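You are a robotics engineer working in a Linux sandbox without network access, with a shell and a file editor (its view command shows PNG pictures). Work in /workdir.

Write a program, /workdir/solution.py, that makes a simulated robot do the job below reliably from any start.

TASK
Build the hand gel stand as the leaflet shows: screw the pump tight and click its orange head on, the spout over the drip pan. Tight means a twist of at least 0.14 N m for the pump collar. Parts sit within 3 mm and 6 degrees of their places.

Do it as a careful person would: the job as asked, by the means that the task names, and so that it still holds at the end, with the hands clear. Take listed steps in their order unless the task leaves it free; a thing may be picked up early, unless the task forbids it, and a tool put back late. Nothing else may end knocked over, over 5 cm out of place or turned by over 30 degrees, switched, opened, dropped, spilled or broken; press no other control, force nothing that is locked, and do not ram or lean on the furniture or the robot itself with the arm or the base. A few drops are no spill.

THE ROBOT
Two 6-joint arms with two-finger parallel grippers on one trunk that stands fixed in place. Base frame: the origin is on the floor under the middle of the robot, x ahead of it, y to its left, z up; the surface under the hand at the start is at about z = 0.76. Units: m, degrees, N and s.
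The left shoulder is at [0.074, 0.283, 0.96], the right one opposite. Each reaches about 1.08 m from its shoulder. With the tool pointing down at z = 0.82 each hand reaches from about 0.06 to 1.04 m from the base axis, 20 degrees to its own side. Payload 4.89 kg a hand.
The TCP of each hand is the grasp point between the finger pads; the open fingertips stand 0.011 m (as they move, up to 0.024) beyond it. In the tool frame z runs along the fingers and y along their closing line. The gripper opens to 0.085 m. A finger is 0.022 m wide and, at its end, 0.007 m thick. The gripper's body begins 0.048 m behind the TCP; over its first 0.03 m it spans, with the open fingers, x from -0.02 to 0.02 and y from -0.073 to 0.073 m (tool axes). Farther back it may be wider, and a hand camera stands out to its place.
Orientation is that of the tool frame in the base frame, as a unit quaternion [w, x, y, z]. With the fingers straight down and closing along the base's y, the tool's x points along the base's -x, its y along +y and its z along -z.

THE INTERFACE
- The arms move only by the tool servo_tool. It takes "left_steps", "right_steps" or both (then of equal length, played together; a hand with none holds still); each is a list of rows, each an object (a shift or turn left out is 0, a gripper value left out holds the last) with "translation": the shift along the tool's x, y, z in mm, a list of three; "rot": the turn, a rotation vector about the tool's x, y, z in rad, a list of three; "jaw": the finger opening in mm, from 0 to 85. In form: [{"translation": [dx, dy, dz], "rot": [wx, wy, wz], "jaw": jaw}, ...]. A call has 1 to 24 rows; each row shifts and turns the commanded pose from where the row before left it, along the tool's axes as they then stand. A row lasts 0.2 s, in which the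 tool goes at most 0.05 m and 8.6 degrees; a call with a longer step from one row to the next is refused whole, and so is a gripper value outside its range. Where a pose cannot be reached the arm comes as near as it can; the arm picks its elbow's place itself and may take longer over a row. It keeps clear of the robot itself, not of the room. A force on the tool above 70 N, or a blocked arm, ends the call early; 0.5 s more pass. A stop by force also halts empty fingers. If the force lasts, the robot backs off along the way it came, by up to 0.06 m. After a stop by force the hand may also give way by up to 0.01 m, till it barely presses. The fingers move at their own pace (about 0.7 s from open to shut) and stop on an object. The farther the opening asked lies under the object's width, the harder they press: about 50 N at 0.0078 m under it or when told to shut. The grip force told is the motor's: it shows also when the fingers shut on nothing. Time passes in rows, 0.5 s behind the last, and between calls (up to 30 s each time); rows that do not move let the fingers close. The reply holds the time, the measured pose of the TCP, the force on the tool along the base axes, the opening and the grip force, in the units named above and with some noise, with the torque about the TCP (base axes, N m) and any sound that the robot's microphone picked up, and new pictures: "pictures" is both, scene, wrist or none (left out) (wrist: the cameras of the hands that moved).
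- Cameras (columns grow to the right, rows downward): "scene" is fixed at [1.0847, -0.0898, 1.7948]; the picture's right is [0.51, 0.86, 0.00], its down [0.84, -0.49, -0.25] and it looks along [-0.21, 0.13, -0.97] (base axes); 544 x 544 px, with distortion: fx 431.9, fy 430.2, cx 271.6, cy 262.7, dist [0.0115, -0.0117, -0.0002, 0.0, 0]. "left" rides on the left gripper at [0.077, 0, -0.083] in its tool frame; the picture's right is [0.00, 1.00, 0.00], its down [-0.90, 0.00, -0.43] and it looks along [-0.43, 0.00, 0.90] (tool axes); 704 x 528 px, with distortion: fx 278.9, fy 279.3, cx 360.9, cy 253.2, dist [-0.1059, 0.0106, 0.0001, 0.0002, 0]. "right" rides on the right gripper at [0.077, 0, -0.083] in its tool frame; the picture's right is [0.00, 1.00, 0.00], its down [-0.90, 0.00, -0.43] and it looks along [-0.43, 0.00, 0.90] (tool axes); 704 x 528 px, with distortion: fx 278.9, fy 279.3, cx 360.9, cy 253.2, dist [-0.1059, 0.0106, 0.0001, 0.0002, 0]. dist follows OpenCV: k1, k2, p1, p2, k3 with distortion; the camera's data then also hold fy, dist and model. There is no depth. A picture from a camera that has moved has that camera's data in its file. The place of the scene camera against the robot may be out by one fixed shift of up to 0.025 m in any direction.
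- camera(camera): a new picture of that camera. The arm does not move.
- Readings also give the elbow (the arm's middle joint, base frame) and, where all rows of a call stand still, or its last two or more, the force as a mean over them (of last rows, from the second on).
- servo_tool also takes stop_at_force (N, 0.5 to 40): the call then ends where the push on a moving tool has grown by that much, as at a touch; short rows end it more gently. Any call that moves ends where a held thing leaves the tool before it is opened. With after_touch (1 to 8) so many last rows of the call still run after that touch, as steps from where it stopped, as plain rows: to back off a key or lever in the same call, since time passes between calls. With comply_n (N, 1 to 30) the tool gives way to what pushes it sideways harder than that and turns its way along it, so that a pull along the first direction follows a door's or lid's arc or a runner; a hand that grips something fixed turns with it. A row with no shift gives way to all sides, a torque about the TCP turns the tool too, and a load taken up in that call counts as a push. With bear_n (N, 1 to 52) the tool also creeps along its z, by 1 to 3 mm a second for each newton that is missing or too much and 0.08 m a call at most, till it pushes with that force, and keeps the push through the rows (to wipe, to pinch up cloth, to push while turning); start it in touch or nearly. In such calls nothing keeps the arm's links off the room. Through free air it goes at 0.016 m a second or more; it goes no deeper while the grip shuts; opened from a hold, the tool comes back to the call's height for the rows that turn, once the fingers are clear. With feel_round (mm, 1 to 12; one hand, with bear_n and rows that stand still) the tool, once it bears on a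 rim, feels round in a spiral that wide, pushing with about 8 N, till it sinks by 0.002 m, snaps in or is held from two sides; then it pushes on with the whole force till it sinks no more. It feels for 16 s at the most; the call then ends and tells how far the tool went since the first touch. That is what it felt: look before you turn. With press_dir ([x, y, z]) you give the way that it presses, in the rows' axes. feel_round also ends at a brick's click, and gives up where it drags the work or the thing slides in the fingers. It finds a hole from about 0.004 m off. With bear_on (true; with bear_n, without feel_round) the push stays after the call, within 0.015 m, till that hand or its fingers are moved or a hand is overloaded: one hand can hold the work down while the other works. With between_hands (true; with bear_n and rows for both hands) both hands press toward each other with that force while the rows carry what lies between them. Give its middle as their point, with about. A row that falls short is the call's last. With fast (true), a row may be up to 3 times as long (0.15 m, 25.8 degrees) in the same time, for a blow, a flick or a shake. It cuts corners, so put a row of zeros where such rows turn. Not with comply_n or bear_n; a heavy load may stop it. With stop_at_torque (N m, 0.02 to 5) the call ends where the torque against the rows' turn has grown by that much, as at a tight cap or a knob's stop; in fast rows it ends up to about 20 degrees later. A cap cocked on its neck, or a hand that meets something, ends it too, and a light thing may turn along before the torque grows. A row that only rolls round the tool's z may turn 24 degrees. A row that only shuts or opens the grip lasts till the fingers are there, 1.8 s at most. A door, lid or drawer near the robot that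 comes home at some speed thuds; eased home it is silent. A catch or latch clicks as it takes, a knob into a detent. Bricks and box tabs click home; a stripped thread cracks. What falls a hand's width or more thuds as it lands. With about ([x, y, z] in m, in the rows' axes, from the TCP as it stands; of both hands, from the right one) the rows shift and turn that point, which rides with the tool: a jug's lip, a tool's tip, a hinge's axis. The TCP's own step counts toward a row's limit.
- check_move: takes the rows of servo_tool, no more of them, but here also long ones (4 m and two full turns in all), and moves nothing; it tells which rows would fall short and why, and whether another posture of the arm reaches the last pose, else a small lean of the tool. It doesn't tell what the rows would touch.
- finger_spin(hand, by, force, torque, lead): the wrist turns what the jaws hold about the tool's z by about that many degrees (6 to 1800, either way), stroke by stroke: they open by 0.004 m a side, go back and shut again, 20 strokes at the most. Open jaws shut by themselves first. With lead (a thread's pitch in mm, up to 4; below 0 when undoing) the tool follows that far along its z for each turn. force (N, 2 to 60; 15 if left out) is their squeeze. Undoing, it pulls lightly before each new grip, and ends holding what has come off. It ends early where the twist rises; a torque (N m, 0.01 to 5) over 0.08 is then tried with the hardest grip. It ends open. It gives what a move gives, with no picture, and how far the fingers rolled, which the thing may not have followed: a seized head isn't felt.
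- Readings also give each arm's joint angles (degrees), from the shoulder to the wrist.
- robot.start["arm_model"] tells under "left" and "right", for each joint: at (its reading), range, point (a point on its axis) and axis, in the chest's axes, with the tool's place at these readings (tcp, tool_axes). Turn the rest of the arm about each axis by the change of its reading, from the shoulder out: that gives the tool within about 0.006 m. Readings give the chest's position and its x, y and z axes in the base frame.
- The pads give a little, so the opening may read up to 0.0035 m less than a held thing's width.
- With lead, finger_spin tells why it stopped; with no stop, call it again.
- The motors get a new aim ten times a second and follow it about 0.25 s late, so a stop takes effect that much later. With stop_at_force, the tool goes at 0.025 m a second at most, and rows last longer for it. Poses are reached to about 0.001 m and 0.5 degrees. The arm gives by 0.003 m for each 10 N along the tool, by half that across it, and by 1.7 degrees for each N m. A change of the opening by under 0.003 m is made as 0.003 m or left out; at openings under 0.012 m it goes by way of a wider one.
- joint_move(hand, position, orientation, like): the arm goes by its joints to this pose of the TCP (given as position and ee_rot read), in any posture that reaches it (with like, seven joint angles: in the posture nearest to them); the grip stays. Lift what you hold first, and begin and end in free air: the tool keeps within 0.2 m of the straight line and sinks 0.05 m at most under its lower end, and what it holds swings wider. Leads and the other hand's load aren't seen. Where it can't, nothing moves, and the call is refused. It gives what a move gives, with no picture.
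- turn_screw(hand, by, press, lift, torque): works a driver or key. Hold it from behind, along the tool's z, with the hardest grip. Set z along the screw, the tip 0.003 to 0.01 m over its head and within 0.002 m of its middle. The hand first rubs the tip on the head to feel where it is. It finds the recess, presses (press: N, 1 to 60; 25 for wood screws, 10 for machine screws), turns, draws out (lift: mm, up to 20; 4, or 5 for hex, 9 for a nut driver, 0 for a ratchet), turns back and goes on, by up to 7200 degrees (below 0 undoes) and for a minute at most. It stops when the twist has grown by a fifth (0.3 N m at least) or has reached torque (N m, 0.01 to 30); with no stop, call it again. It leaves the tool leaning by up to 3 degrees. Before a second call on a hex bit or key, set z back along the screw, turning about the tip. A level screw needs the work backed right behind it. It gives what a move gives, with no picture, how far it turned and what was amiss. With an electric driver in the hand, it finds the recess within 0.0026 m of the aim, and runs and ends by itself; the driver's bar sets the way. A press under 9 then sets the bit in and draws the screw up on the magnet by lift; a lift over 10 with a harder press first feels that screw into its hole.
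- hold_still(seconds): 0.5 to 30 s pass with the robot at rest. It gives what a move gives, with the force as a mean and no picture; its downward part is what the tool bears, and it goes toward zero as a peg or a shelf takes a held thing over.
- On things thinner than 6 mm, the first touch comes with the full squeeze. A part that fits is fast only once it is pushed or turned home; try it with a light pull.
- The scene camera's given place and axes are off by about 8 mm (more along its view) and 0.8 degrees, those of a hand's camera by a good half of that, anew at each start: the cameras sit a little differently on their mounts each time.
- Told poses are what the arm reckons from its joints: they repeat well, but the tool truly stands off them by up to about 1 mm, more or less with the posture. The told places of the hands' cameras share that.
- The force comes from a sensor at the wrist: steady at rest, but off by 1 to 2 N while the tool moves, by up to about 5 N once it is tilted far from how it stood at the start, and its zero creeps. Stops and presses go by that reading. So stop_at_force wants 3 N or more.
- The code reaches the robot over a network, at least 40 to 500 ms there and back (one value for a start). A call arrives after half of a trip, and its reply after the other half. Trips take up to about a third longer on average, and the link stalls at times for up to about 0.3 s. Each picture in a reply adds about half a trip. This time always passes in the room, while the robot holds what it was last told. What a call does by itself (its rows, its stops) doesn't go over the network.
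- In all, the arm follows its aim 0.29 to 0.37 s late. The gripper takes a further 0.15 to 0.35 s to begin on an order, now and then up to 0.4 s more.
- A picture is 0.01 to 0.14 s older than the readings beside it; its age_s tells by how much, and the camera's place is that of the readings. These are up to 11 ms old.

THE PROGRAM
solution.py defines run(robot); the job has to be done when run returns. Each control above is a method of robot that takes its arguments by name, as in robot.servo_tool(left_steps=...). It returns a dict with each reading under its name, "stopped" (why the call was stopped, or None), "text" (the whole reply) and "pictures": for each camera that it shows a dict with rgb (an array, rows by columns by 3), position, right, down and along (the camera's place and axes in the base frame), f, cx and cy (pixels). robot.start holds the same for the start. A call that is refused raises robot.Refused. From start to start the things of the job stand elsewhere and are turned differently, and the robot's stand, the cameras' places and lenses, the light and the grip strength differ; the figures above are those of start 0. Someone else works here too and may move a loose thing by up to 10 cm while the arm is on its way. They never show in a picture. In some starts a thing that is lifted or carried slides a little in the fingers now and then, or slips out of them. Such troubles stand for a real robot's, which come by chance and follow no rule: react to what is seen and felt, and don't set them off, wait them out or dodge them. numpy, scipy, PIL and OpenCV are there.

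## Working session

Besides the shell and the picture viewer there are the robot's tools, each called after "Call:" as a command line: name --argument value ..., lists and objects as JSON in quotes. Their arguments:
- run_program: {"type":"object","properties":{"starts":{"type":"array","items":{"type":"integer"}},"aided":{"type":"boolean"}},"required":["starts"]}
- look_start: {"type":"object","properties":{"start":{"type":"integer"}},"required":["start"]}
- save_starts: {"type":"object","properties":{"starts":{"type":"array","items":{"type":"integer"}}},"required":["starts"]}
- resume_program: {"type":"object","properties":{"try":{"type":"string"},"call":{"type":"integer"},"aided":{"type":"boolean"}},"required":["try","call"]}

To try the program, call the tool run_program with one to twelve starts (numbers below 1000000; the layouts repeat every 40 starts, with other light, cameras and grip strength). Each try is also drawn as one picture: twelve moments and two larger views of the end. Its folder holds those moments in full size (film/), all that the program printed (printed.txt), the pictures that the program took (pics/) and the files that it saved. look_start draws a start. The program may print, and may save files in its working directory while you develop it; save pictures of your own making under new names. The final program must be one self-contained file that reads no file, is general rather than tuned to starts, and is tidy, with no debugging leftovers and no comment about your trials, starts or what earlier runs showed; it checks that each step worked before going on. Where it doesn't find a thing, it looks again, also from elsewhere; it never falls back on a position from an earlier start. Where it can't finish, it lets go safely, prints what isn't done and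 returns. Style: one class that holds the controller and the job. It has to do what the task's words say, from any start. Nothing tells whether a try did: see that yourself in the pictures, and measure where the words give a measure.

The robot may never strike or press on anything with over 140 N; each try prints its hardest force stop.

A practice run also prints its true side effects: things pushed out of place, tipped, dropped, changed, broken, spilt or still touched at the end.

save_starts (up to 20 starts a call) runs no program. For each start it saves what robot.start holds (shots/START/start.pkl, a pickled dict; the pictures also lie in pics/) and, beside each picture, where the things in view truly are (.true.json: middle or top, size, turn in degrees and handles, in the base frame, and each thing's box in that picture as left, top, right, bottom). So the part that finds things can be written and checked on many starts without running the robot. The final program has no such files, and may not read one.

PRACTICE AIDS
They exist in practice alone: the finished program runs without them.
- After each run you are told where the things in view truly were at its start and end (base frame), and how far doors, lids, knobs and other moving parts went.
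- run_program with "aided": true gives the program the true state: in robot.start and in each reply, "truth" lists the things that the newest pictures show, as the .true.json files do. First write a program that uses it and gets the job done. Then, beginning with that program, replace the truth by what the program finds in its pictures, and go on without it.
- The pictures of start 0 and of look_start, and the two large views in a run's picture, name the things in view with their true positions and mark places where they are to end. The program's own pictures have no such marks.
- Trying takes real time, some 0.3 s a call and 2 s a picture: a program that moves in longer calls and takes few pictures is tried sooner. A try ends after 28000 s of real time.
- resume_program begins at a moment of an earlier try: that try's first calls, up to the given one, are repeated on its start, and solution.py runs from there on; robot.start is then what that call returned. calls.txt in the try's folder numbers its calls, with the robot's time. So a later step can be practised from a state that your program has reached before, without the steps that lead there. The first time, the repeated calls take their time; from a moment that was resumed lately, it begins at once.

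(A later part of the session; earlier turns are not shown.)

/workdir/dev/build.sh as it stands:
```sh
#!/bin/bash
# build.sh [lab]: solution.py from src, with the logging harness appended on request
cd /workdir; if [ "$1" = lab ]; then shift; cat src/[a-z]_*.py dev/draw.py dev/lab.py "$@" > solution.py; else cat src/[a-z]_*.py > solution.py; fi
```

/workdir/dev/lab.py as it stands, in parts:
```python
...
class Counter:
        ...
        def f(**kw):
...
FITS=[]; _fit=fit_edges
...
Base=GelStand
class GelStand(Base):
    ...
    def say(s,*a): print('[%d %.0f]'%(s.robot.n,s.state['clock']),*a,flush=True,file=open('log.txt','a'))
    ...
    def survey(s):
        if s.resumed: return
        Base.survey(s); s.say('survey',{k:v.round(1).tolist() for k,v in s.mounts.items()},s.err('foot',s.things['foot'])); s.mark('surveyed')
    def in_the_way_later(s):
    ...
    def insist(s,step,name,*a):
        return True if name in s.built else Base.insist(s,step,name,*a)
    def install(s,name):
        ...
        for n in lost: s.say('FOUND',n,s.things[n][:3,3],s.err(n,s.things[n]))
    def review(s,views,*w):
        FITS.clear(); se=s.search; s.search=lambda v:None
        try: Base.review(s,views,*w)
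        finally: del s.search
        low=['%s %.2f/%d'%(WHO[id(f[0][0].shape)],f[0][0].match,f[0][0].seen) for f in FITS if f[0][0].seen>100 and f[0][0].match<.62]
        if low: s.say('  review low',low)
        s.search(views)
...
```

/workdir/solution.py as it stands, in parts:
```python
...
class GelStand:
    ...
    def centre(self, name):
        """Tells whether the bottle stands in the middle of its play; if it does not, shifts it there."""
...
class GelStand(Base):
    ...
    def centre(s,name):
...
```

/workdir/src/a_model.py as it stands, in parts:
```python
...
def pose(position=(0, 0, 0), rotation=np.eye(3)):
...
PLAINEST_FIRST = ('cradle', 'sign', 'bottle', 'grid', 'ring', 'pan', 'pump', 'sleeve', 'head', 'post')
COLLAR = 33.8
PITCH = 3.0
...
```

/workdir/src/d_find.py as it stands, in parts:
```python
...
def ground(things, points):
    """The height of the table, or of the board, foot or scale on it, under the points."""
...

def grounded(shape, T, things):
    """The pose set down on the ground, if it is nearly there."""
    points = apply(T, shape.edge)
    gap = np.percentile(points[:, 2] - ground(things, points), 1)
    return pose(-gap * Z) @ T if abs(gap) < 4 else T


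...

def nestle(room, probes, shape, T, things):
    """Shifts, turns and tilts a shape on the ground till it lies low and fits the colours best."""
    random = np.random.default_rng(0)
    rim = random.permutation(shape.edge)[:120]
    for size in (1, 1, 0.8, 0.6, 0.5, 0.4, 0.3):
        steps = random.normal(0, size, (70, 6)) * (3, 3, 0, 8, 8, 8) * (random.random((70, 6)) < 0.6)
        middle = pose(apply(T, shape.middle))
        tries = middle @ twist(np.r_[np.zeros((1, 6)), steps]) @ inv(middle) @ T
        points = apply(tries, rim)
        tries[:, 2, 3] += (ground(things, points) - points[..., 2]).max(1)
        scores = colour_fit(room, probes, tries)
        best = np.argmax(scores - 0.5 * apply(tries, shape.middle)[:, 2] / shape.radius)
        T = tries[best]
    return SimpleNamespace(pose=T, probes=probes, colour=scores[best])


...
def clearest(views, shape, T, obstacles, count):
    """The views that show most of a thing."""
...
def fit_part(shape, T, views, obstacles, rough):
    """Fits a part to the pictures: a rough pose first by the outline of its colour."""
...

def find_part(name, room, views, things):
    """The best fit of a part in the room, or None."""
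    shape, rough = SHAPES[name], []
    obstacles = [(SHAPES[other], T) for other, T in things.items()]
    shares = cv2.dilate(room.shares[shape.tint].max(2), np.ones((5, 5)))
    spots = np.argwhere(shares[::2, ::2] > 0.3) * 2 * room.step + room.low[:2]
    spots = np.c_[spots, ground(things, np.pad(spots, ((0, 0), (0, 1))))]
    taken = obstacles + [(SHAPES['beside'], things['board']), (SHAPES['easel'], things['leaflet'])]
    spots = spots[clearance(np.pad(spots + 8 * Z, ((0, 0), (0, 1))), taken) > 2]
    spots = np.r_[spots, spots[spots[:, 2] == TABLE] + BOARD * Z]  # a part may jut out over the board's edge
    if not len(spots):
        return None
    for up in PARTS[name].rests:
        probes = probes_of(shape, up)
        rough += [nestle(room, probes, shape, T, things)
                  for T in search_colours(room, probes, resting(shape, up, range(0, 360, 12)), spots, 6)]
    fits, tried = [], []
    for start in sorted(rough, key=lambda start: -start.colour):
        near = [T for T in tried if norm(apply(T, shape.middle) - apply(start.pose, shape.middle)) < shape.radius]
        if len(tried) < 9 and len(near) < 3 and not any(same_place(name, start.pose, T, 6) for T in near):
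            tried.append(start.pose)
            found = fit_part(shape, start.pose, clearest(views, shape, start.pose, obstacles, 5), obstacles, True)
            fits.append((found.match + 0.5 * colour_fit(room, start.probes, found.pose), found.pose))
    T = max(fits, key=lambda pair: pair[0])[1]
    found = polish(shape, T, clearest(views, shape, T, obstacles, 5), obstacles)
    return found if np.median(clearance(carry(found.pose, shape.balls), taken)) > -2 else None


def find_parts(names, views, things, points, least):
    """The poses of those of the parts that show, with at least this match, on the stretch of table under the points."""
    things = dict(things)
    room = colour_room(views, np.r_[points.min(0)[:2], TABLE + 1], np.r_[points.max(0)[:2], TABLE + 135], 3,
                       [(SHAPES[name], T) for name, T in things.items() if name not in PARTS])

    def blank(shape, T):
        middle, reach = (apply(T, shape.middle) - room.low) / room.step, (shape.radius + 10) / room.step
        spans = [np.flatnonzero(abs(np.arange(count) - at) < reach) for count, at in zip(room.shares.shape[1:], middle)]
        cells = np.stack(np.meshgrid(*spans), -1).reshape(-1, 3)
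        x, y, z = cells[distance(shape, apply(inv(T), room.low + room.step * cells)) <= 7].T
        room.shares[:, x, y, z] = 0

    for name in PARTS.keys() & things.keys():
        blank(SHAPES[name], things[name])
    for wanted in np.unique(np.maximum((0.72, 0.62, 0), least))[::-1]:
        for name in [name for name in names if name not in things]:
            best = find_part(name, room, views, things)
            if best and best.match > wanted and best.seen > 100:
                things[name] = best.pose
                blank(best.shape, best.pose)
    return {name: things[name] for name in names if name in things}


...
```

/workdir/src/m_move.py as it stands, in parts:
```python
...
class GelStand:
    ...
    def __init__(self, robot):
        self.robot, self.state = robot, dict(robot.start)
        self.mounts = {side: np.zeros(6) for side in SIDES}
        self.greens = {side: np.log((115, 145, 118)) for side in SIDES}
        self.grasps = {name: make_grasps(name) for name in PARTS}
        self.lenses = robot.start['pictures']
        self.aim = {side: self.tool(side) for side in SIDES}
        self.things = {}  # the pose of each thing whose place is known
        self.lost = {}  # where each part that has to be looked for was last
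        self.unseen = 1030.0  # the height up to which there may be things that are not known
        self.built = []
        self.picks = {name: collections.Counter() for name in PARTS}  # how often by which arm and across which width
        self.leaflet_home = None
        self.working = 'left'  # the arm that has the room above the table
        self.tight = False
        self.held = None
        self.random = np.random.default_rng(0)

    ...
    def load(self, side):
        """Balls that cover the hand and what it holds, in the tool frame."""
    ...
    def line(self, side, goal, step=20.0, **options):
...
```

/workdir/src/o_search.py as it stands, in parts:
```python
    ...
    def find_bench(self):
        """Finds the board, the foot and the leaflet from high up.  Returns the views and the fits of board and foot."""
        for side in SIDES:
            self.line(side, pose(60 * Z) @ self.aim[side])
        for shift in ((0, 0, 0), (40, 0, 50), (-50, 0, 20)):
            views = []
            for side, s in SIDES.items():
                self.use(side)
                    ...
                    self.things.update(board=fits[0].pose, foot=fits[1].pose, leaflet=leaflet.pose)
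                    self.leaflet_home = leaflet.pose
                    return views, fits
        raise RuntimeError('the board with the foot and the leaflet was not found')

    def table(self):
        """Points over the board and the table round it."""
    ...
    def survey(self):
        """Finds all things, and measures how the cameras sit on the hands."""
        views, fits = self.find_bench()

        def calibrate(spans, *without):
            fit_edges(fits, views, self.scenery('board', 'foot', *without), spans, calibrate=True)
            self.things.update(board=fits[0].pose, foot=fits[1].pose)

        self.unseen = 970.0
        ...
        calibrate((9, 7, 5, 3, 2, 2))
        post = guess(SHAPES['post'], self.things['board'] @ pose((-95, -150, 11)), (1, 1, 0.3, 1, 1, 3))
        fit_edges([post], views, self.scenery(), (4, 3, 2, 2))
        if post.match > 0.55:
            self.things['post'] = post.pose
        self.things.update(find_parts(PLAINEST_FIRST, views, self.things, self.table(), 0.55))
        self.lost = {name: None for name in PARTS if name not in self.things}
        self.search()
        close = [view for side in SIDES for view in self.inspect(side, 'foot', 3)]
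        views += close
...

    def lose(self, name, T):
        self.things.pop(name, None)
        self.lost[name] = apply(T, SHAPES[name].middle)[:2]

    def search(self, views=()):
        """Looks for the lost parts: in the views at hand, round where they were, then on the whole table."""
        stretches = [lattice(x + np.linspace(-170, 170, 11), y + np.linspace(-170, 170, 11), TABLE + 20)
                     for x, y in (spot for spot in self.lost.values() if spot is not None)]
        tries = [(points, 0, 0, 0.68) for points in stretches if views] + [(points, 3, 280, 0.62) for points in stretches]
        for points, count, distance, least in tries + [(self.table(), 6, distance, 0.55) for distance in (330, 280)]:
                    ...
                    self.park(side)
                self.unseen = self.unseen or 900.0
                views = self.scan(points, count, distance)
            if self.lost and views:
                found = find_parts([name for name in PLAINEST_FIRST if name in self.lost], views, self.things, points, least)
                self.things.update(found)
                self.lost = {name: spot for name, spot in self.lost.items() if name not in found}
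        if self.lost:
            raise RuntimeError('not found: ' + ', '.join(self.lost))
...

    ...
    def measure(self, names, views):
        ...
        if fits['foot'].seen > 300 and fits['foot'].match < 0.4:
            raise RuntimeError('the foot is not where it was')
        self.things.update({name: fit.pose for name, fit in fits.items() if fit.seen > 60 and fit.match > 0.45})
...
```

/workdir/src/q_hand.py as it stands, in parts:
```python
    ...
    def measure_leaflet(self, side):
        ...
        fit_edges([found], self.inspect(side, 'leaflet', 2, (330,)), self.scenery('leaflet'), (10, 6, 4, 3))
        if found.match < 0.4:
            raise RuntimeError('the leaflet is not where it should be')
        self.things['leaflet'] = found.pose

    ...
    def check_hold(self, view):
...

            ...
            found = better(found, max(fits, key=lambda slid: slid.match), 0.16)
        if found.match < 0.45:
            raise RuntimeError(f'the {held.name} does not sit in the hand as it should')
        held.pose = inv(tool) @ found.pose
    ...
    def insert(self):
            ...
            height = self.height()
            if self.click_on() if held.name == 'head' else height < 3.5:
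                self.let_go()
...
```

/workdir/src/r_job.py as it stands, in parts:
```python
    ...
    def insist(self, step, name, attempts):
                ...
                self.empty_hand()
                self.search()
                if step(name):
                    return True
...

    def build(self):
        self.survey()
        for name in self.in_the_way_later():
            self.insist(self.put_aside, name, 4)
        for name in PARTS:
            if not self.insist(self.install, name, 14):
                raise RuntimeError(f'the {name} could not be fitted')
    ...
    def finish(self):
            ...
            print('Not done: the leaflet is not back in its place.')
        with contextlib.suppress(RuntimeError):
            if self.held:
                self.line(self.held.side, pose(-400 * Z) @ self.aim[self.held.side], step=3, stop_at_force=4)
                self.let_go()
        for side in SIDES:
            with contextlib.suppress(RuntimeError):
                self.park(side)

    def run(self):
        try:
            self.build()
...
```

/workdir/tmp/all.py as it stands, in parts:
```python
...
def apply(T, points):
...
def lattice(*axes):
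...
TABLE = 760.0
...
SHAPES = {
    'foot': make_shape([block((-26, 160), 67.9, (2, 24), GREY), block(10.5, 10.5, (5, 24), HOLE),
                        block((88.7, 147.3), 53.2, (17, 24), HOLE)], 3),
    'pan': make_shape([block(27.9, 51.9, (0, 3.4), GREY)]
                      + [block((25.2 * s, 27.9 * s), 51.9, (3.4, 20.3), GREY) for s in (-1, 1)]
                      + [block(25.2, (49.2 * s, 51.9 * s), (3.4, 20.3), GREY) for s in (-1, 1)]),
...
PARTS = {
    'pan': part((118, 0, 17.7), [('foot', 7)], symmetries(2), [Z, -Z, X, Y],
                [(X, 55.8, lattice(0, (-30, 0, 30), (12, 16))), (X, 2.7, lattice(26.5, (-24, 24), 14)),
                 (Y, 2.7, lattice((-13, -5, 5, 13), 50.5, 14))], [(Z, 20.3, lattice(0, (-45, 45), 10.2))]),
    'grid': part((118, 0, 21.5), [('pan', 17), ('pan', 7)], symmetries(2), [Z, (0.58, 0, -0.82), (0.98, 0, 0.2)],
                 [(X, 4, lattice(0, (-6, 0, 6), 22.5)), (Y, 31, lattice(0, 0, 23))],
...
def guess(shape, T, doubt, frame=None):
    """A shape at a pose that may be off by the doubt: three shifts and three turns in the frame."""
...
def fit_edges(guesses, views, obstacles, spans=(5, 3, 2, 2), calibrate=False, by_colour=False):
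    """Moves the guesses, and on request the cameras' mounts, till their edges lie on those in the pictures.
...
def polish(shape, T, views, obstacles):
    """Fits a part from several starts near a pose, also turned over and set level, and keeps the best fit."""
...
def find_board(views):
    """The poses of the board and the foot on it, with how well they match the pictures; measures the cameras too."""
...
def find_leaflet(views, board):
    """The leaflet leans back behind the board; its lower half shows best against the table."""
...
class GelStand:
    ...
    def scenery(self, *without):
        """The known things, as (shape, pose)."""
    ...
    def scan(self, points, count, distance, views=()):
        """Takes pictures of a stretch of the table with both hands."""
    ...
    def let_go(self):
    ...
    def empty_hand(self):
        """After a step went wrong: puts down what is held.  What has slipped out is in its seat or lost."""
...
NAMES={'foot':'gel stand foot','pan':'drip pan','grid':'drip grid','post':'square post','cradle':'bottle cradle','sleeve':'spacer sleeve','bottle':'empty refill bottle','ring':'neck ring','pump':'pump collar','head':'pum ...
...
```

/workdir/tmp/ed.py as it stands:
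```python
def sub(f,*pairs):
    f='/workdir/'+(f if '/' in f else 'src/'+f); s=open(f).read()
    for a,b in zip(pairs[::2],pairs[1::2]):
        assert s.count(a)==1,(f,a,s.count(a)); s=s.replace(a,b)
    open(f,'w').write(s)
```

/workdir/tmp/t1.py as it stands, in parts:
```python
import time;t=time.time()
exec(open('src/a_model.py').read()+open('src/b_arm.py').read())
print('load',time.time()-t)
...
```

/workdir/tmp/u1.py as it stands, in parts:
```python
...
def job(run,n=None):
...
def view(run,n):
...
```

```bash
cd /workdir; cp -r src tmp/src_ctx8; cat > tmp/e90.py <<'E'
exec(open('/workdir/tmp/ed.py').read())
sub('d_find.py','''def grounded(shape, T, things):''','''def relief(things, names):
    """A function that tells how high the ground, with these parts on it, is under points."""
    def cells(points):
        return tuple(np.moveaxis(np.clip(points[..., :2] / 5 + 300, 0, 599).astype(int), -1, 0))

    tops = np.zeros((600, 600))
    for name in names:
        skin = apply(things[name], SHAPES[name].skin)
        np.maximum.at(tops, cells(skin), skin[:, 2])
    tops = cv2.dilate(tops, np.ones((3, 3)))
    return lambda points: np.maximum(ground(things, points), tops[cells(points)])


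def grounded(shape, T, things):''',
'''def nestle(room, probes, shape, T, things):
    """Shifts, turns and tilts a shape on the ground till''','''def nestle(room, probes, shape, T, floor):
    """Shifts, turns and tilts a shape on the floor till''',
'(ground(things, points) - points[..., 2]).max(1)','(floor(points) - points[..., 2]).max(1)',
'''def find_part(name, room, views, things):
    """The best fit of a part in the room, or None."""''','''def find_part(name, room, views, things, floor):
    """The best fit of a part that lies on this floor in the room, or None."""''',
'np.c_[spots, ground(things, np.pad(spots, ((0, 0), (0, 1))))]','np.c_[spots, floor(np.pad(spots, ((0, 0), (0, 1))))]',
'nestle(room, probes, shape, T, things)\n                  for','nestle(room, probes, shape, T, floor)\n                  for',
'''    for wanted in np.unique(np.maximum((0.72, 0.62, 0), least))[::-1]:
        for name in [name for name in names if name not in things]:
            best = find_part(name, room, views, things)
''','''    rounds = [(wanted, ()) for wanted in np.unique(np.maximum((0.72, 0.62, 0), least))[::-1]]
    for wanted, supports in rounds + [(max(least, 0.62), PARTS.keys() - {'post', 'sleeve', 'ring', 'head'})]:
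        for name in [name for name in names if name not in things]:
            best = find_part(name, room, views, things, relief(things, things.keys() & supports))
''')
E
python tmp/e90.py; cat dev/lib.py; cat > tmp/v2.py <<'E'
exec(open('/workdir/tmp/u1.py').read())
import time
run='runs/043_start32'
al=sorted(int(f[:-4]) for f in os.listdir(run+'/views'))
ns=[n for n in al if 277<n<902]
J=job(run,262)
tr=None
for k in range(0,60,6):
    vs=[view(run,n) for n in ns[k:k+6]]
    for v in vs:
        if 'bottle' in str(list(v.truth)): tr=[t for n,t in v.truth.items() if 'bottle' in n][0]
    th={a:b for a,b in vs[0].things.items() if a!='bottle'}
    pts=lattice(745+np.linspace(-170,170,11),-29+np.linspace(-170,170,11),TABLE+20)
    t=time.time(); f=find_parts(['bottle'],vs,th,pts,0.62)
    print(ns[k:k+6],'%.1fs'%(time.time()-t),[ (apply(T,SHAPES['bottle'].middle)).round(1) for T in f.values()],tr['centre'])
E
python tmp/v2.py
```

```text
import glob,pickle,sys,time,json
sys.path[:0]=['/workdir/dev','/workdir/tmp']
_S=''.join(open(_f).read() for _f in sorted(glob.glob('/workdir/src/[a-z]_*.py'))+['/workdir/dev/draw.py']); open('/workdir/tmp/all.py','w').write(_S)
exec(compile(_S,'/workdir/tmp/all.py','exec'))
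np.set_printoptions(precision=2,suppress=True,linewidth=160)
def load(path):
    d=pickle.load(open(path,'rb')); V=[SimpleNamespace(**v) for v in d['views'] if v['camera']!='scene']; M={c:np.zeros(6) for c in SIDES}; ref={c:np.log([115,145,118.]) for c in SIDES}
    for v in V:
        v.carried=[]; v.mount=M[v.camera]; v.balls=v.balls.astype(float); v.colours,ref[v.camera]=colour_shares(v.image,ref[v.camera])
    return V,d['truth']
def paint(c): return np.clip(c[...,:4]@np.array([[255,60,0],[0,120,255],[255,255,255],[0,70,0]]),0,255).astype('u1')
[282, 284, 286, 292, 295, 297] 19.1s [array([816.8, -67.5, 839.7])] [0.815, -0.067, 0.84]
[303, 306, 309, 312, 315, 319] 20.1s [array([816.6, -67.5, 840.4])] [0.815, -0.067, 0.84]
[324, 327, 329, 331, 333, 335] 15.8s [array([817.5, -67.4, 839.7])] [0.815, -0.067, 0.84]
[341, 345, 347, 350, 354, 356] 18.4s [array([816.6, -67.6, 840.2])] [0.815, -0.067, 0.84]
[361, 364, 367, 369, 371, 374] 14.1s [array([816.6, -67.2, 839.8])] [0.815, -0.067, 0.84]
[380, 383, 385, 391, 393, 396] 16.9s [array([816.8, -67.7, 839.5])] [0.815, -0.067, 0.84]
[402, 405, 409, 411, 413, 415] 18.7s [array([816.5, -67.8, 840.2])] [0.815, -0.067, 0.84]
[419, 422, 424, 428, 430, 432] 15.6s [array([815.5, -66.6, 841.4])] [0.815, -0.067, 0.84]
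[437, 440, 443, 447, 451, 454] 10.2s [array([816.4, -68. , 840.1])] [0.815, -0.067, 0.84]
[458, 461, 464, 466, 468, 470] 13.2s [array([816.6, -67.4, 840.1])] [0.815, -0.067, 0.84]
```

```bash
cd /workdir; cat > tmp/e91.py <<'E'
exec(open('/workdir/tmp/ed.py').read())
sub('d_find.py',"PARTS.keys() - {'post', 'sleeve', 'ring', 'head'})]:","PARTS.keys())]:","TABLE + 135]","TABLE + 155]")
sub('o_search.py','''        """Finds all things, and measures how the cameras sit on the hands."""
        views, fits = self.find_bench()
''','''        """Finds all things, and measures how the cameras sit on the hands."""
        self.things, self.unseen = {}, 1030.0
        views, fits = self.find_bench()
        self.things.update({name: self.seat(name) for name in self.built})
''',
'''        post = guess(SHAPES['post'], self.things['board'] @ pose((-95, -150, 11)), (1, 1, 0.3, 1, 1, 3))
        fit_edges([post], views, self.scenery(), (4, 3, 2, 2))
        if post.match > 0.55:
            self.things['post'] = post.pose
        self.things.update(find_parts(PLAINEST_FIRST, views, self.things, self.table(), 0.55))
        self.lost = {name: None for name in PARTS if name not in self.things}
        self.search()
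''','''        self.lost = {name: None for name in PARTS if name not in self.built}
        if 'post' in self.lost:
            self.lost['post'] = self.things['board'] @ HOLDER
            self.recognise('post', views, 0.55)
        self.identify(views, self.table(), 0.55)
        self.search()
''',
'''                    self.leaflet_home = leaflet.pose
''','''                    self.leaflet_home = leaflet.pose if self.leaflet_home is None else self.leaflet_home
''',
'''        self.lost[name] = apply(T, SHAPES[name].middle)[:2]
''','''        self.lost[name] = T

    def identify(self, views, points, least):
        """Picks out the lost parts that the views show on the stretch of table under the points."""
        names = [name for name in PLAINEST_FIRST if name in self.lost]
        for name, T in find_parts(names, views, self.things, points, least).items():
            self.things[name] = T
            del self.lost[name]

    def recognise(self, name, views, least):
        """Looks for a lost part where it was last and, if that was over its seat, on the way down."""
        shape, T, seat, obstacles = SHAPES[name], self.lost[name], self.seat(name), self.scenery()
        drop = apply(T, shape.middle) - apply(seat, shape.middle)
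        heights = np.arange(0, min(drop[2], PARTS[name].rise + 10) if norm(drop[:2]) < 40 else 0, 5)
        found = max((fit_part(shape, start, clearest(views, shape, start, obstacles, 5), obstacles, False)
                     for start in [T, *pose(np.outer(heights, Z)) @ seat]), key=evidence)
        if found.match > least and found.seen > 100:
            self.things[name] = found.pose
            del self.lost[name]
''',
'''        stretches = [lattice(x + np.linspace(-170, 170, 11), y + np.linspace(-170, 170, 11), TABLE + 20)
                     for x, y in (spot for spot in self.lost.values() if spot is not None)]
''','''        last = {name: apply(T, SHAPES[name].middle) for name, T in self.lost.items() if T is not None}
        square = np.linspace(-170, 170, 11)
        stretches = [lattice(x + square, y + square, TABLE + 20) for x, y, _ in last.values()]
''',
'''                self.unseen = self.unseen or 900.0
                views = self.scan(points, count, distance)
            if self.lost and views:
                found = find_parts([name for name in PLAINEST_FIRST if name in self.lost], views, self.things, points, least)
                self.things.update(found)
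                self.lost = {name: spot for name, spot in self.lost.items() if name not in found}
''','''                self.unseen = 970.0 if 'post' in self.lost else 900.0
                views = self.scan(points, count, distance)
            for name in [name for name in last if name in self.lost]:
                self.recognise(name, views, max(least, 0.62))
            if self.lost:
                self.identify(views, points, least)
''',
'''            raise RuntimeError('the foot is not where it was')''','''            self.lost['foot'] = None
            raise RuntimeError('the foot is not where it was')''',
'found.match < 0.45:\n                self.lose','found.match < 0.4:\n                self.lose')
sub('a_model.py','COLLAR = 33.8','HOLDER = pose((-95, -150, 11))\nCOLLAR = 33.8')
sub('r_job.py','''                self.search()
''','''                self.survey() if 'foot' in self.lost else self.search()
''')
sub('q_hand.py',"else height < 3.5:","else height < 3.5 + count / 2:")
E
python tmp/e91.py; sed -n 1,125p src/o_search.py
```

```text
    # ------------------------------------------------------------------------------------------------- finding
    def find_bench(self):
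        """Finds the board, the foot and the leaflet from high up.  Returns the views and the fits of board and foot."""
        for side in SIDES:
            self.line(side, pose(60 * Z) @ self.aim[side])
        for shift in ((0, 0, 0), (40, 0, 50), (-50, 0, 20)):
            views = []
            for side, s in SIDES.items():
                self.use(side)
                for goal in pose(((640, -130 * s, 1190), (700, -260 * s, 1170))) @ turn(Z, (0, 90 * s)) @ DOWN:
                    self.travel(side, pose(shift) @ goal)
                    views.append(self.look(side))
            fits = find_board(views)
            if fits and min(fit.match for fit in fits) > 0.55:
                leaflet = find_leaflet(views, fits[0].pose)
                if leaflet.match > 0.4:
                    self.things.update(board=fits[0].pose, foot=fits[1].pose, leaflet=leaflet.pose)
                    self.leaflet_home = leaflet.pose if self.leaflet_home is None else self.leaflet_home
                    return views, fits
        raise RuntimeError('the board with the foot and the leaflet was not found')

    def table(self):
        """Points over the board and the table round it."""
        return apply(self.things['board'], lattice(np.linspace(-290, 270, 15), np.linspace(-450, 490, 22), 20))

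    def survey(self):
        """Finds all things, and measures how the cameras sit on the hands."""
        self.things, self.unseen = {}, 1030.0
        views, fits = self.find_bench()
        self.things.update({name: self.seat(name) for name in self.built})

        def calibrate(spans, *without):
            fit_edges(fits, views, self.scenery('board', 'foot', *without), spans, calibrate=True)
            self.things.update(board=fits[0].pose, foot=fits[1].pose)

        self.unseen = 970.0
        views = self.scan(self.table(), 6, 330, views)
        calibrate((9, 7, 5, 3, 2, 2))
        self.lost = {name: None for name in PARTS if name not in self.built}
        if 'post' in self.lost:
            self.lost['post'] = self.things['board'] @ HOLDER
            self.recognise('post', views, 0.55)
        self.identify(views, self.table(), 0.55)
        self.search()
        close = [view for side in SIDES for view in self.inspect(side, 'foot', 3)]
        views += close
        calibrate((4, 3, 2, 2))
        self.review(close)

    def lose(self, name, T):
        self.things.pop(name, None)
        self.lost[name] = T

    def identify(self, views, points, least):
        """Picks out the lost parts that the views show on the stretch of table under the points."""
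        names = [name for name in PLAINEST_FIRST if name in self.lost]
        for name, T in find_parts(names, views, self.things, points, least).items():
            self.things[name] = T
            del self.lost[name]

    def recognise(self, name, views, least):
        """Looks for a lost part where it was last and, if that was over its seat, on the way down."""
        shape, T, seat, obstacles = SHAPES[name], self.lost[name], self.seat(name), self.scenery()
        drop = apply(T, shape.middle) - apply(seat, shape.middle)
        heights = np.arange(0, min(drop[2], PARTS[name].rise + 10) if norm(drop[:2]) < 40 else 0, 5)
        found = max((fit_part(shape, start, clearest(views, shape, start, obstacles, 5), obstacles, False)
                     for start in [T, *pose(np.outer(heights, Z)) @ seat]), key=evidence)
        if found.match > least and found.seen > 100:
            self.things[name] = found.pose
            del self.lost[name]

    def search(self, views=()):
        """Looks for the lost parts: in the views at hand, round where they were, then on the whole table."""
        last = {name: apply(T, SHAPES[name].middle) for name, T in self.lost.items() if T is not None}
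        square = np.linspace(-170, 170, 11)
        stretches = [lattice(x + square, y + square, TABLE + 20) for x, y, _ in last.values()]
        tries = [(points, 0, 0, 0.68) for points in stretches if views] + [(points, 3, 280, 0.62) for points in stretches]
        for points, count, distance, least in tries + [(self.table(), 6, distance, 0.55) for distance in (330, 280)]:
            if self.lost and count:
                for side in SIDES:
                    self.park(side)
                self.unseen = 970.0 if 'post' in self.lost else 900.0
                views = self.scan(points, count, distance)
            for name in [name for name in last if name in self.lost]:
                self.recognise(name, views, max(least, 0.62))
            if self.lost:
                self.identify(views, points, least)
        if self.lost:
            raise RuntimeError('not found: ' + ', '.join(self.lost))
        self.unseen = None

    def review(self, views, *without):
        """Checks the loose parts that the views show, and looks for those that have gone from their places."""
        for name in [name for name in self.loose() if name not in without]:
            found = guess(SHAPES[name], self.things[name], (1, 1, 1, 1, 1, 1))
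            fit_edges([found], views, self.scenery(name), (4, 3, 2))
            if found.seen > 150 and found.match < 0.4:
                self.lose(name, found.pose)
            elif found.seen > 150 and found.match > 0.65:
                self.things[name] = found.pose
        self.search(views)

    def locate(self, side, name):
        """Measures a loose part from close by, and finds it anew if it has been moved.  Returns the views."""
        for _ in range(3):
            views = self.inspect(side, name, 2)
            found = polish(SHAPES[name], self.things[name], views, self.scenery(name))
            if found.match > 0.58 and found.seen > 100:
                self.things[name] = grounded(found.shape, found.pose, self.things)
                self.review(views, name)
                return views
            self.lose(name, self.things[name])
            self.search(views)
        raise RuntimeError(f'the {name} does not show well enough')

    def measure(self, names, views):
        """Measures the foot and these parts on it.  Returns their fits."""
        fits = {}
        for name in dict.fromkeys(['foot', *names]):
            doubt = (2, 2, 0.2, 0.05, 0.05, 1) if name == 'foot' else (2, 2, 1, 1, 1, 2)
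            fits[name] = guess(SHAPES[name], self.things[name], doubt, self.things[name])
        fit_edges(list(fits.values()), views, self.scenery(*fits), (5, 3, 2, 2))
        if fits['foot'].seen > 300 and fits['foot'].match < 0.4:
            self.lost['foot'] = None
```

```bash
cd /workdir; cat > tmp/e92.py <<'E'
exec(open('/workdir/tmp/ed.py').read())
sub('r_job.py','''            found = polish(SHAPES[name], self.things[name], views, self.scenery(name))
''','''            starts = self.things[name], self.seat(name)
            found = max((polish(SHAPES[name], T, views, self.scenery(name)) for T in starts), key=evidence)
''',
'''                self.survey() if 'foot' in self.lost else self.search()
''','''                if 'foot' in self.lost:
                    self.survey()
                self.search()
''',
'''    def build(self):
        self.survey()
        for name in self.in_the_way_later():
            self.insist(self.put_aside, name, 4)
''','''    def build(self):
        if not self.insist(lambda name: name in self.things, 'foot', 3):
            raise RuntimeError('not all things were found')
        for name in self.in_the_way_later():
            self.insist(self.put_aside, name, 4)
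''',
'''        self.lost = {}
        if 'leaflet' in self.things and not self.insist(self.put_back, 'leaflet', 4):
            print('Not done: the leaflet is not back in its place.')
        with contextlib.suppress(RuntimeError):
            if self.held:
                self.line(self.held.side, pose(-400 * Z) @ self.aim[self.held.side], step=3, stop_at_force=4)
                self.let_go()
''','''        with contextlib.suppress(RuntimeError):
            self.empty_hand()
        with contextlib.suppress(RuntimeError):
            if self.held:
                self.line(self.held.side, pose(-400 * Z) @ self.aim[self.held.side], step=3, stop_at_force=4)
                self.let_go()
        self.lost = {}
        if 'leaflet' in self.things and not self.insist(self.put_back, 'leaflet', 4):
            print('Not done: the leaflet is not back in its place.')
''')
sub('m_move.py',"self.lost = {}  # where each part that has to be looked for was last","self.lost = {'foot': None}  # each thing that has to be looked for, with its last pose if it had one",
"self.unseen = 1030.0  # the height","self.unseen = None  # the height")
s=open('dev/lab.py').read()
s=s.replace("return True if name in s.built else Base.insist(s,step,name,*a)","return True if name in s.built and step.__name__!='centre' and sys._getframe(1).f_code.co_name=='build' else Base.insist(s,step,name,*a)")
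s=s.replace("        if s.resumed: return\n        Base.survey(s)","        Base.survey(s)")
s=s.replace("""    def review(s,""","""    def recognise(s,name,views,least):
        Base.recognise(s,name,views,least); s.say('  recognise',name,name in s.things,'%.2f'%max(f[0][0].match for f in FITS[-1:]))
    def review(s,""")
open('dev/lab.py','w').write(s)
E
python tmp/e92.py; cat tmp/u8.py; cat tmp/t14.py; ls lay | head -3; ls lay/start0/
```

```text
exec(open('/workdir/tmp/u1.py').read())
# survey detection on the first 16 views of real runs
for run in sys.argv[1:]:
    t0=time.time()
    ns=sorted(int(f[:-4]) for f in os.listdir(run+'/views'))[:16]; V=[view(run,n) for n in ns]
    M={c:np.zeros(6) for c in SIDES}; ref={c:np.log([115,145,118.]) for c in SIDES}; tr={}
    for v in V:
        v.mount=M[v.camera]; v.colours,ref[v.camera]=colour_shares(v.image,ref[v.camera]); tr.update(v.truth)
    fits=find_board(V[:4]); leaf=find_leaflet(V[:4],fits[0].pose); things=dict(board=fits[0].pose,foot=fits[1].pose,leaflet=leaf.pose)
    fit_edges(fits,V,[(SHAPES['leaflet'],leaf.pose)],(9,7,5,3,2,2),calibrate=True); things.update(board=fits[0].pose,foot=fits[1].pose)
    post=guess(SHAPES['post'],things['board']@pose((-95,-150,11)),(1,1,.3,1,1,3)); fit_edges([post],V,[(SHAPES[n],T) for n,T in things.items()],(4,3,2,2)); things['post']=post.pose
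    pts=apply(things['board'],lattice(np.linspace(-290,270,15),np.linspace(-450,490,22),20))
    found=find_parts(PLAINEST_FIRST,V,things,pts,.55); al={**things,**found}
    def m(n):
        ob=[(SHAPES[o],T) for o,T in al.items() if o!=n]; g=guess(SHAPES[n],found[n],[.01]*6); fit_edges([g],clearest(V,g.shape,g.pose,ob,5),ob,(2,)); return '/%.0f'%(100*g.match)
    print(run,' '.join('%s %s'%(n[:2],'%.0f'%norm(apply(found[n],SHAPES[n].middle)-1000*np.array(tr[NAMES[n]]['centre']))+m(n) if n in found and NAMES[n] in tr else '--' if n not in found else '?') for n in PARTS if n!='post'),'%.0fs'%(time.time()-t0),flush=True)
exec(open('/workdir/dev/lib.py').read())
import resource
def rss(): return resource.getrusage(resource.RUSAGE_SELF).ru_maxrss//1024
for path in sys.argv[1:]:
    t0=time.time(); r0=rss(); V,tr=load(path+'/survey.pkl'); r1=rss()
    fits=find_board(V[:4]); leaf=find_leaflet(V[:4],fits[0].pose); things=dict(board=fits[0].pose,foot=fits[1].pose,leaflet=leaf.pose)
    fit_edges(fits,V,[(SHAPES['leaflet'],leaf.pose)],(9,7,5,3,2,2),calibrate=True); things.update(board=fits[0].pose,foot=fits[1].pose); r2=rss()
    post=guess(SHAPES['post'],things['board']@pose((-95,-150,11)),(1,1,.3,1,1,3)); fit_edges([post],V,[(SHAPES[n],T) for n,T in things.items()],(4,3,2,2)); things['post']=post.pose
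    pts=apply(things['board'],lattice(np.linspace(-290,270,15),np.linspace(-450,490,22),20))
    found=find_parts(PLAINEST_FIRST,V,things,pts,.55)
    print(path,' '.join('%s %s'%(n[:2],'%.0f'%norm(apply(found[n],SHAPES[n].middle)-1000*np.array(tr[NAMES[n]]['centre'])) if n in found and NAMES[n] in tr else '--' if n not in found else '?') for n in PARTS),'%.0fs'%(time.time()-t0),'rss',r0,r1,r2,rss(),flush=True)
    del V
start0
start1
start10
calls.txt
film
film.png
found.pkl
pics
printed.txt
solution.py
survey.pkl
```

```bash
cd /workdir; cat > tmp/e93.py <<'E'
exec(open('/workdir/tmp/ed.py').read())
sub('r_job.py',"if 'foot' in self.lost:\n","if not self.surveyed:\n","self.insist(lambda name: name in self.things, 'foot', 3)","self.insist(lambda _: self.surveyed, 'start', 3)",
"if 'leaflet' in self.things and not self.insist","if self.surveyed and not self.insist")
sub('m_move.py',"self.lost = {'foot': None}  # each thing that has to be looked for, with its last pose if it had one","self.surveyed = False\n        self.lost = {}  # each part that has to be looked for, with its last pose if it had one")
sub('o_search.py',"            self.lost['foot'] = None\n","            self.surveyed = False\n","        self.review(close)\n","        self.review(close)\n        self.surveyed = True\n")
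E
python tmp/e93.py; cat > tmp/v3.py <<'E'
exec(open('/workdir/dev/lib.py').read())
for path in sys.argv[1:]:
    V,tr=load(path+'/survey.pkl')
    fits=find_board(V[:4]); leaf=find_leaflet(V[:4],fits[0].pose); things=dict(board=fits[0].pose,foot=fits[1].pose,leaflet=leaf.pose)
    fit_edges(fits,V,[(SHAPES['leaflet'],leaf.pose)],(9,7,5,3,2,2),calibrate=True); things.update(board=fits[0].pose,foot=fits[1].pose)
    ob=[(SHAPES[n],T) for n,T in things.items()]; T=things['board']@HOLDER; sh=SHAPES['post']
    post=guess(sh,T,(1,1,.3,1,1,3)); fit_edges([post],V,ob,(4,3,2,2))
    b=fit_part(sh,T,clearest(V,sh,T,ob,5),ob,False)
    e=lambda g: (apply(g.pose,sh.middle)-1000*np.array(tr[NAMES['post']]['centre'])).round(1)
    print(path,'%.2f/%d'%(post.match,post.seen),e(post),'| %.2f/%d'%(b.match,b.seen),e(b),flush=True)
E
(python tmp/v3.py $(for k in $(seq 0 2 39); do echo lay/start$k; done) > tmp/a.txt &  python tmp/v3.py $(for k in $(seq 1 2 39); do echo lay/start$k; done) > tmp/b.txt; wait); cat tmp/a.txt tmp/b.txt
```

```text
lay/start0 0.82/2415 [ 0.1  0.  -0.2] | 0.83/1049 [ 0.1  0.1 -0.4]
lay/start2 0.80/2349 [-0.4  0.4  0. ] | 0.78/1187 [-0.4  0.4  0.2]
lay/start4 0.76/2354 [ 0.3 -0.7 -0.3] | 0.78/881 [ 0.3 -0.5 -1.2]
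lay/start6 0.82/1954 [-0.2 -0.5 -0.2] | 0.83/841 [-0.1 -0.6 -0.6]
lay/start8 0.80/2168 [-0.1  0.3 -0. ] | 0.81/1056 [-0.3  0.2 -0.9]
lay/start10 0.79/1851 [-0.8  0.6 -0.1] | 0.76/852 [-1.   0.8 -1. ]
lay/start12 0.78/2595 [-0.6 -0.1 -0.1] | 0.82/1110 [-0.6 -0.2 -0.3]
lay/start14 0.81/2226 [ 0.5 -0.1 -0.1] | 0.81/944 [ 0.4 -0.1 -0.8]
lay/start16 0.81/2403 [-0.5 -0.5 -0.4] | 0.78/949 [-0.6 -0.3 -1.8]
lay/start18 0.79/2324 [-0.9  0.5 -0.1] | 0.78/1064 [-1.   0.7 -0.7]
lay/start20 0.81/2248 [ 0.5 -0.2 -0.3] | 0.81/1198 [ 0.4 -0.3 -0.7]
lay/start22 0.77/2068 [-0.  -0.2 -0.2] | 0.73/1019 [-0.1 -0.2 -0.8]
lay/start24 0.79/2317 [-0.   1.  -0.1] | 0.80/1151 [-0.1  0.9 -0.1]
lay/start26 0.79/2501 [ 0.5 -0.4 -0.1] | 0.80/1002 [ 0.4 -0.5 -1. ]
lay/start28 0.78/2590 [ 1.1 -0.  -0.4] | 0.79/1120 [ 0.8  0.  -1.3]
lay/start30 0.78/2462 [-0.3  0.4 -0.1] | 0.79/1191 [ 0.   0.7 -0.3]
lay/start32 0.79/2196 [ 0.6  0.3 -0.1] | 0.82/1143 [ 0.2  0.2 -1.1]
lay/start34 0.84/1601 [-1.   0.8 -0.2] | 0.85/898 [-1.   0.5 -1.3]
lay/start36 0.79/2531 [-0.4  0.1 -0.3] | 0.79/982 [-0.4 -0.  -1.1]
lay/start38 0.76/2540 [ 1.5 -0.2 -0.7] | 0.79/1113 [ 1.3 -0.3 -2. ]
lay/start1 0.81/2570 [-0.1 -1.4 -0.3] | 0.84/1041 [-0.7 -1.3 -1.1]
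lay/start3 0.77/1598 [0.3 0.5 0.1] | 0.78/871 [ 0.2  0.5 -1. ]
lay/start5 0.81/2214 [-0.3 -0.1 -0.1] | 0.79/911 [-0.2  0.   0.3]
lay/start7 0.79/1879 [-0.3  0.2  0.2] | 0.79/827 [-0.3 -0.6 -1.1]
lay/start9 0.78/2446 [-0.4  0.5 -0.1] | 0.78/993 [-0.3  0.6 -0.6]
lay/start11 0.79/2663 [-0.2 -0.2 -0. ] | 0.81/1167 [-0.3 -0.  -0.5]
lay/start13 0.77/2367 [-0.2  0.1  0. ] | 0.75/949 [-0.3  0.2 -0.8]
lay/start15 0.81/2625 [ 0.1  0.3 -0.2] | 0.77/976 [-0.   0.5 -0.9]
lay/start17 0.78/1926 [ 0.4 -0.5  0.3] | 0.78/813 [ 0.3 -0.6  0.3]
lay/start19 0.82/2463 [ 0.1  0.7 -0.6] | 0.83/1155 [ 0.1  0.7 -1.1]
lay/start21 0.79/2246 [ 1.   1.1 -0. ] | 0.79/989 [ 0.8  1.2 -0.7]
lay/start23 0.78/1465 [-0.5 -0.3 -0.3] | 0.78/760 [-0.3 -0.6 -1.1]
lay/start25 0.82/2569 [-0.   0.4 -0.3] | 0.84/1189 [-0.1  0.5 -1. ]
lay/start27 0.81/2158 [ 0.  -1.  -0.5] | 0.75/1017 [ 0.3 -1.1 -1.2]
lay/start29 0.79/2262 [ 0.6  0.6 -0.2] | 0.83/1015 [ 0.2  0.6 -0.5]
lay/start31 0.76/2459 [-0.5 -0.1  0.3] | 0.74/1103 [-0.8  0.  -0.1]
lay/start33 0.77/2649 [-0.1  0.   0. ] | 0.75/1001 [-0.3  0.1 -1. ]
lay/start35 0.81/1962 [-0.6 -0.4 -0.2] | 0.81/1004 [-0.6 -0.3 -0.2]
lay/start37 0.79/1999 [-0.3  0.5  0.1] | 0.78/1090 [-0.2  0.5  0.5]
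lay/start39 0.78/2320 [ 0.1  0.5 -0.3] | 0.80/1134 [-0.1  0.4 -0.7]
```

```bash
cd /workdir; cat > tmp/e94.py <<'E'
exec(open('/workdir/tmp/ed.py').read())
sub('o_search.py',"""        if found.match > least and found.seen > 100:
            self.things[name] = found.pose
""","""        if found.match > least and found.seen > 100:
            self.things[name] = grounded(shape, found.pose, self.things)
""")
E
python tmp/e94.py; dev/build.sh lab; python -c "import ast;ast.parse(open('solution.py').read())"
```

```text
(no output)
```

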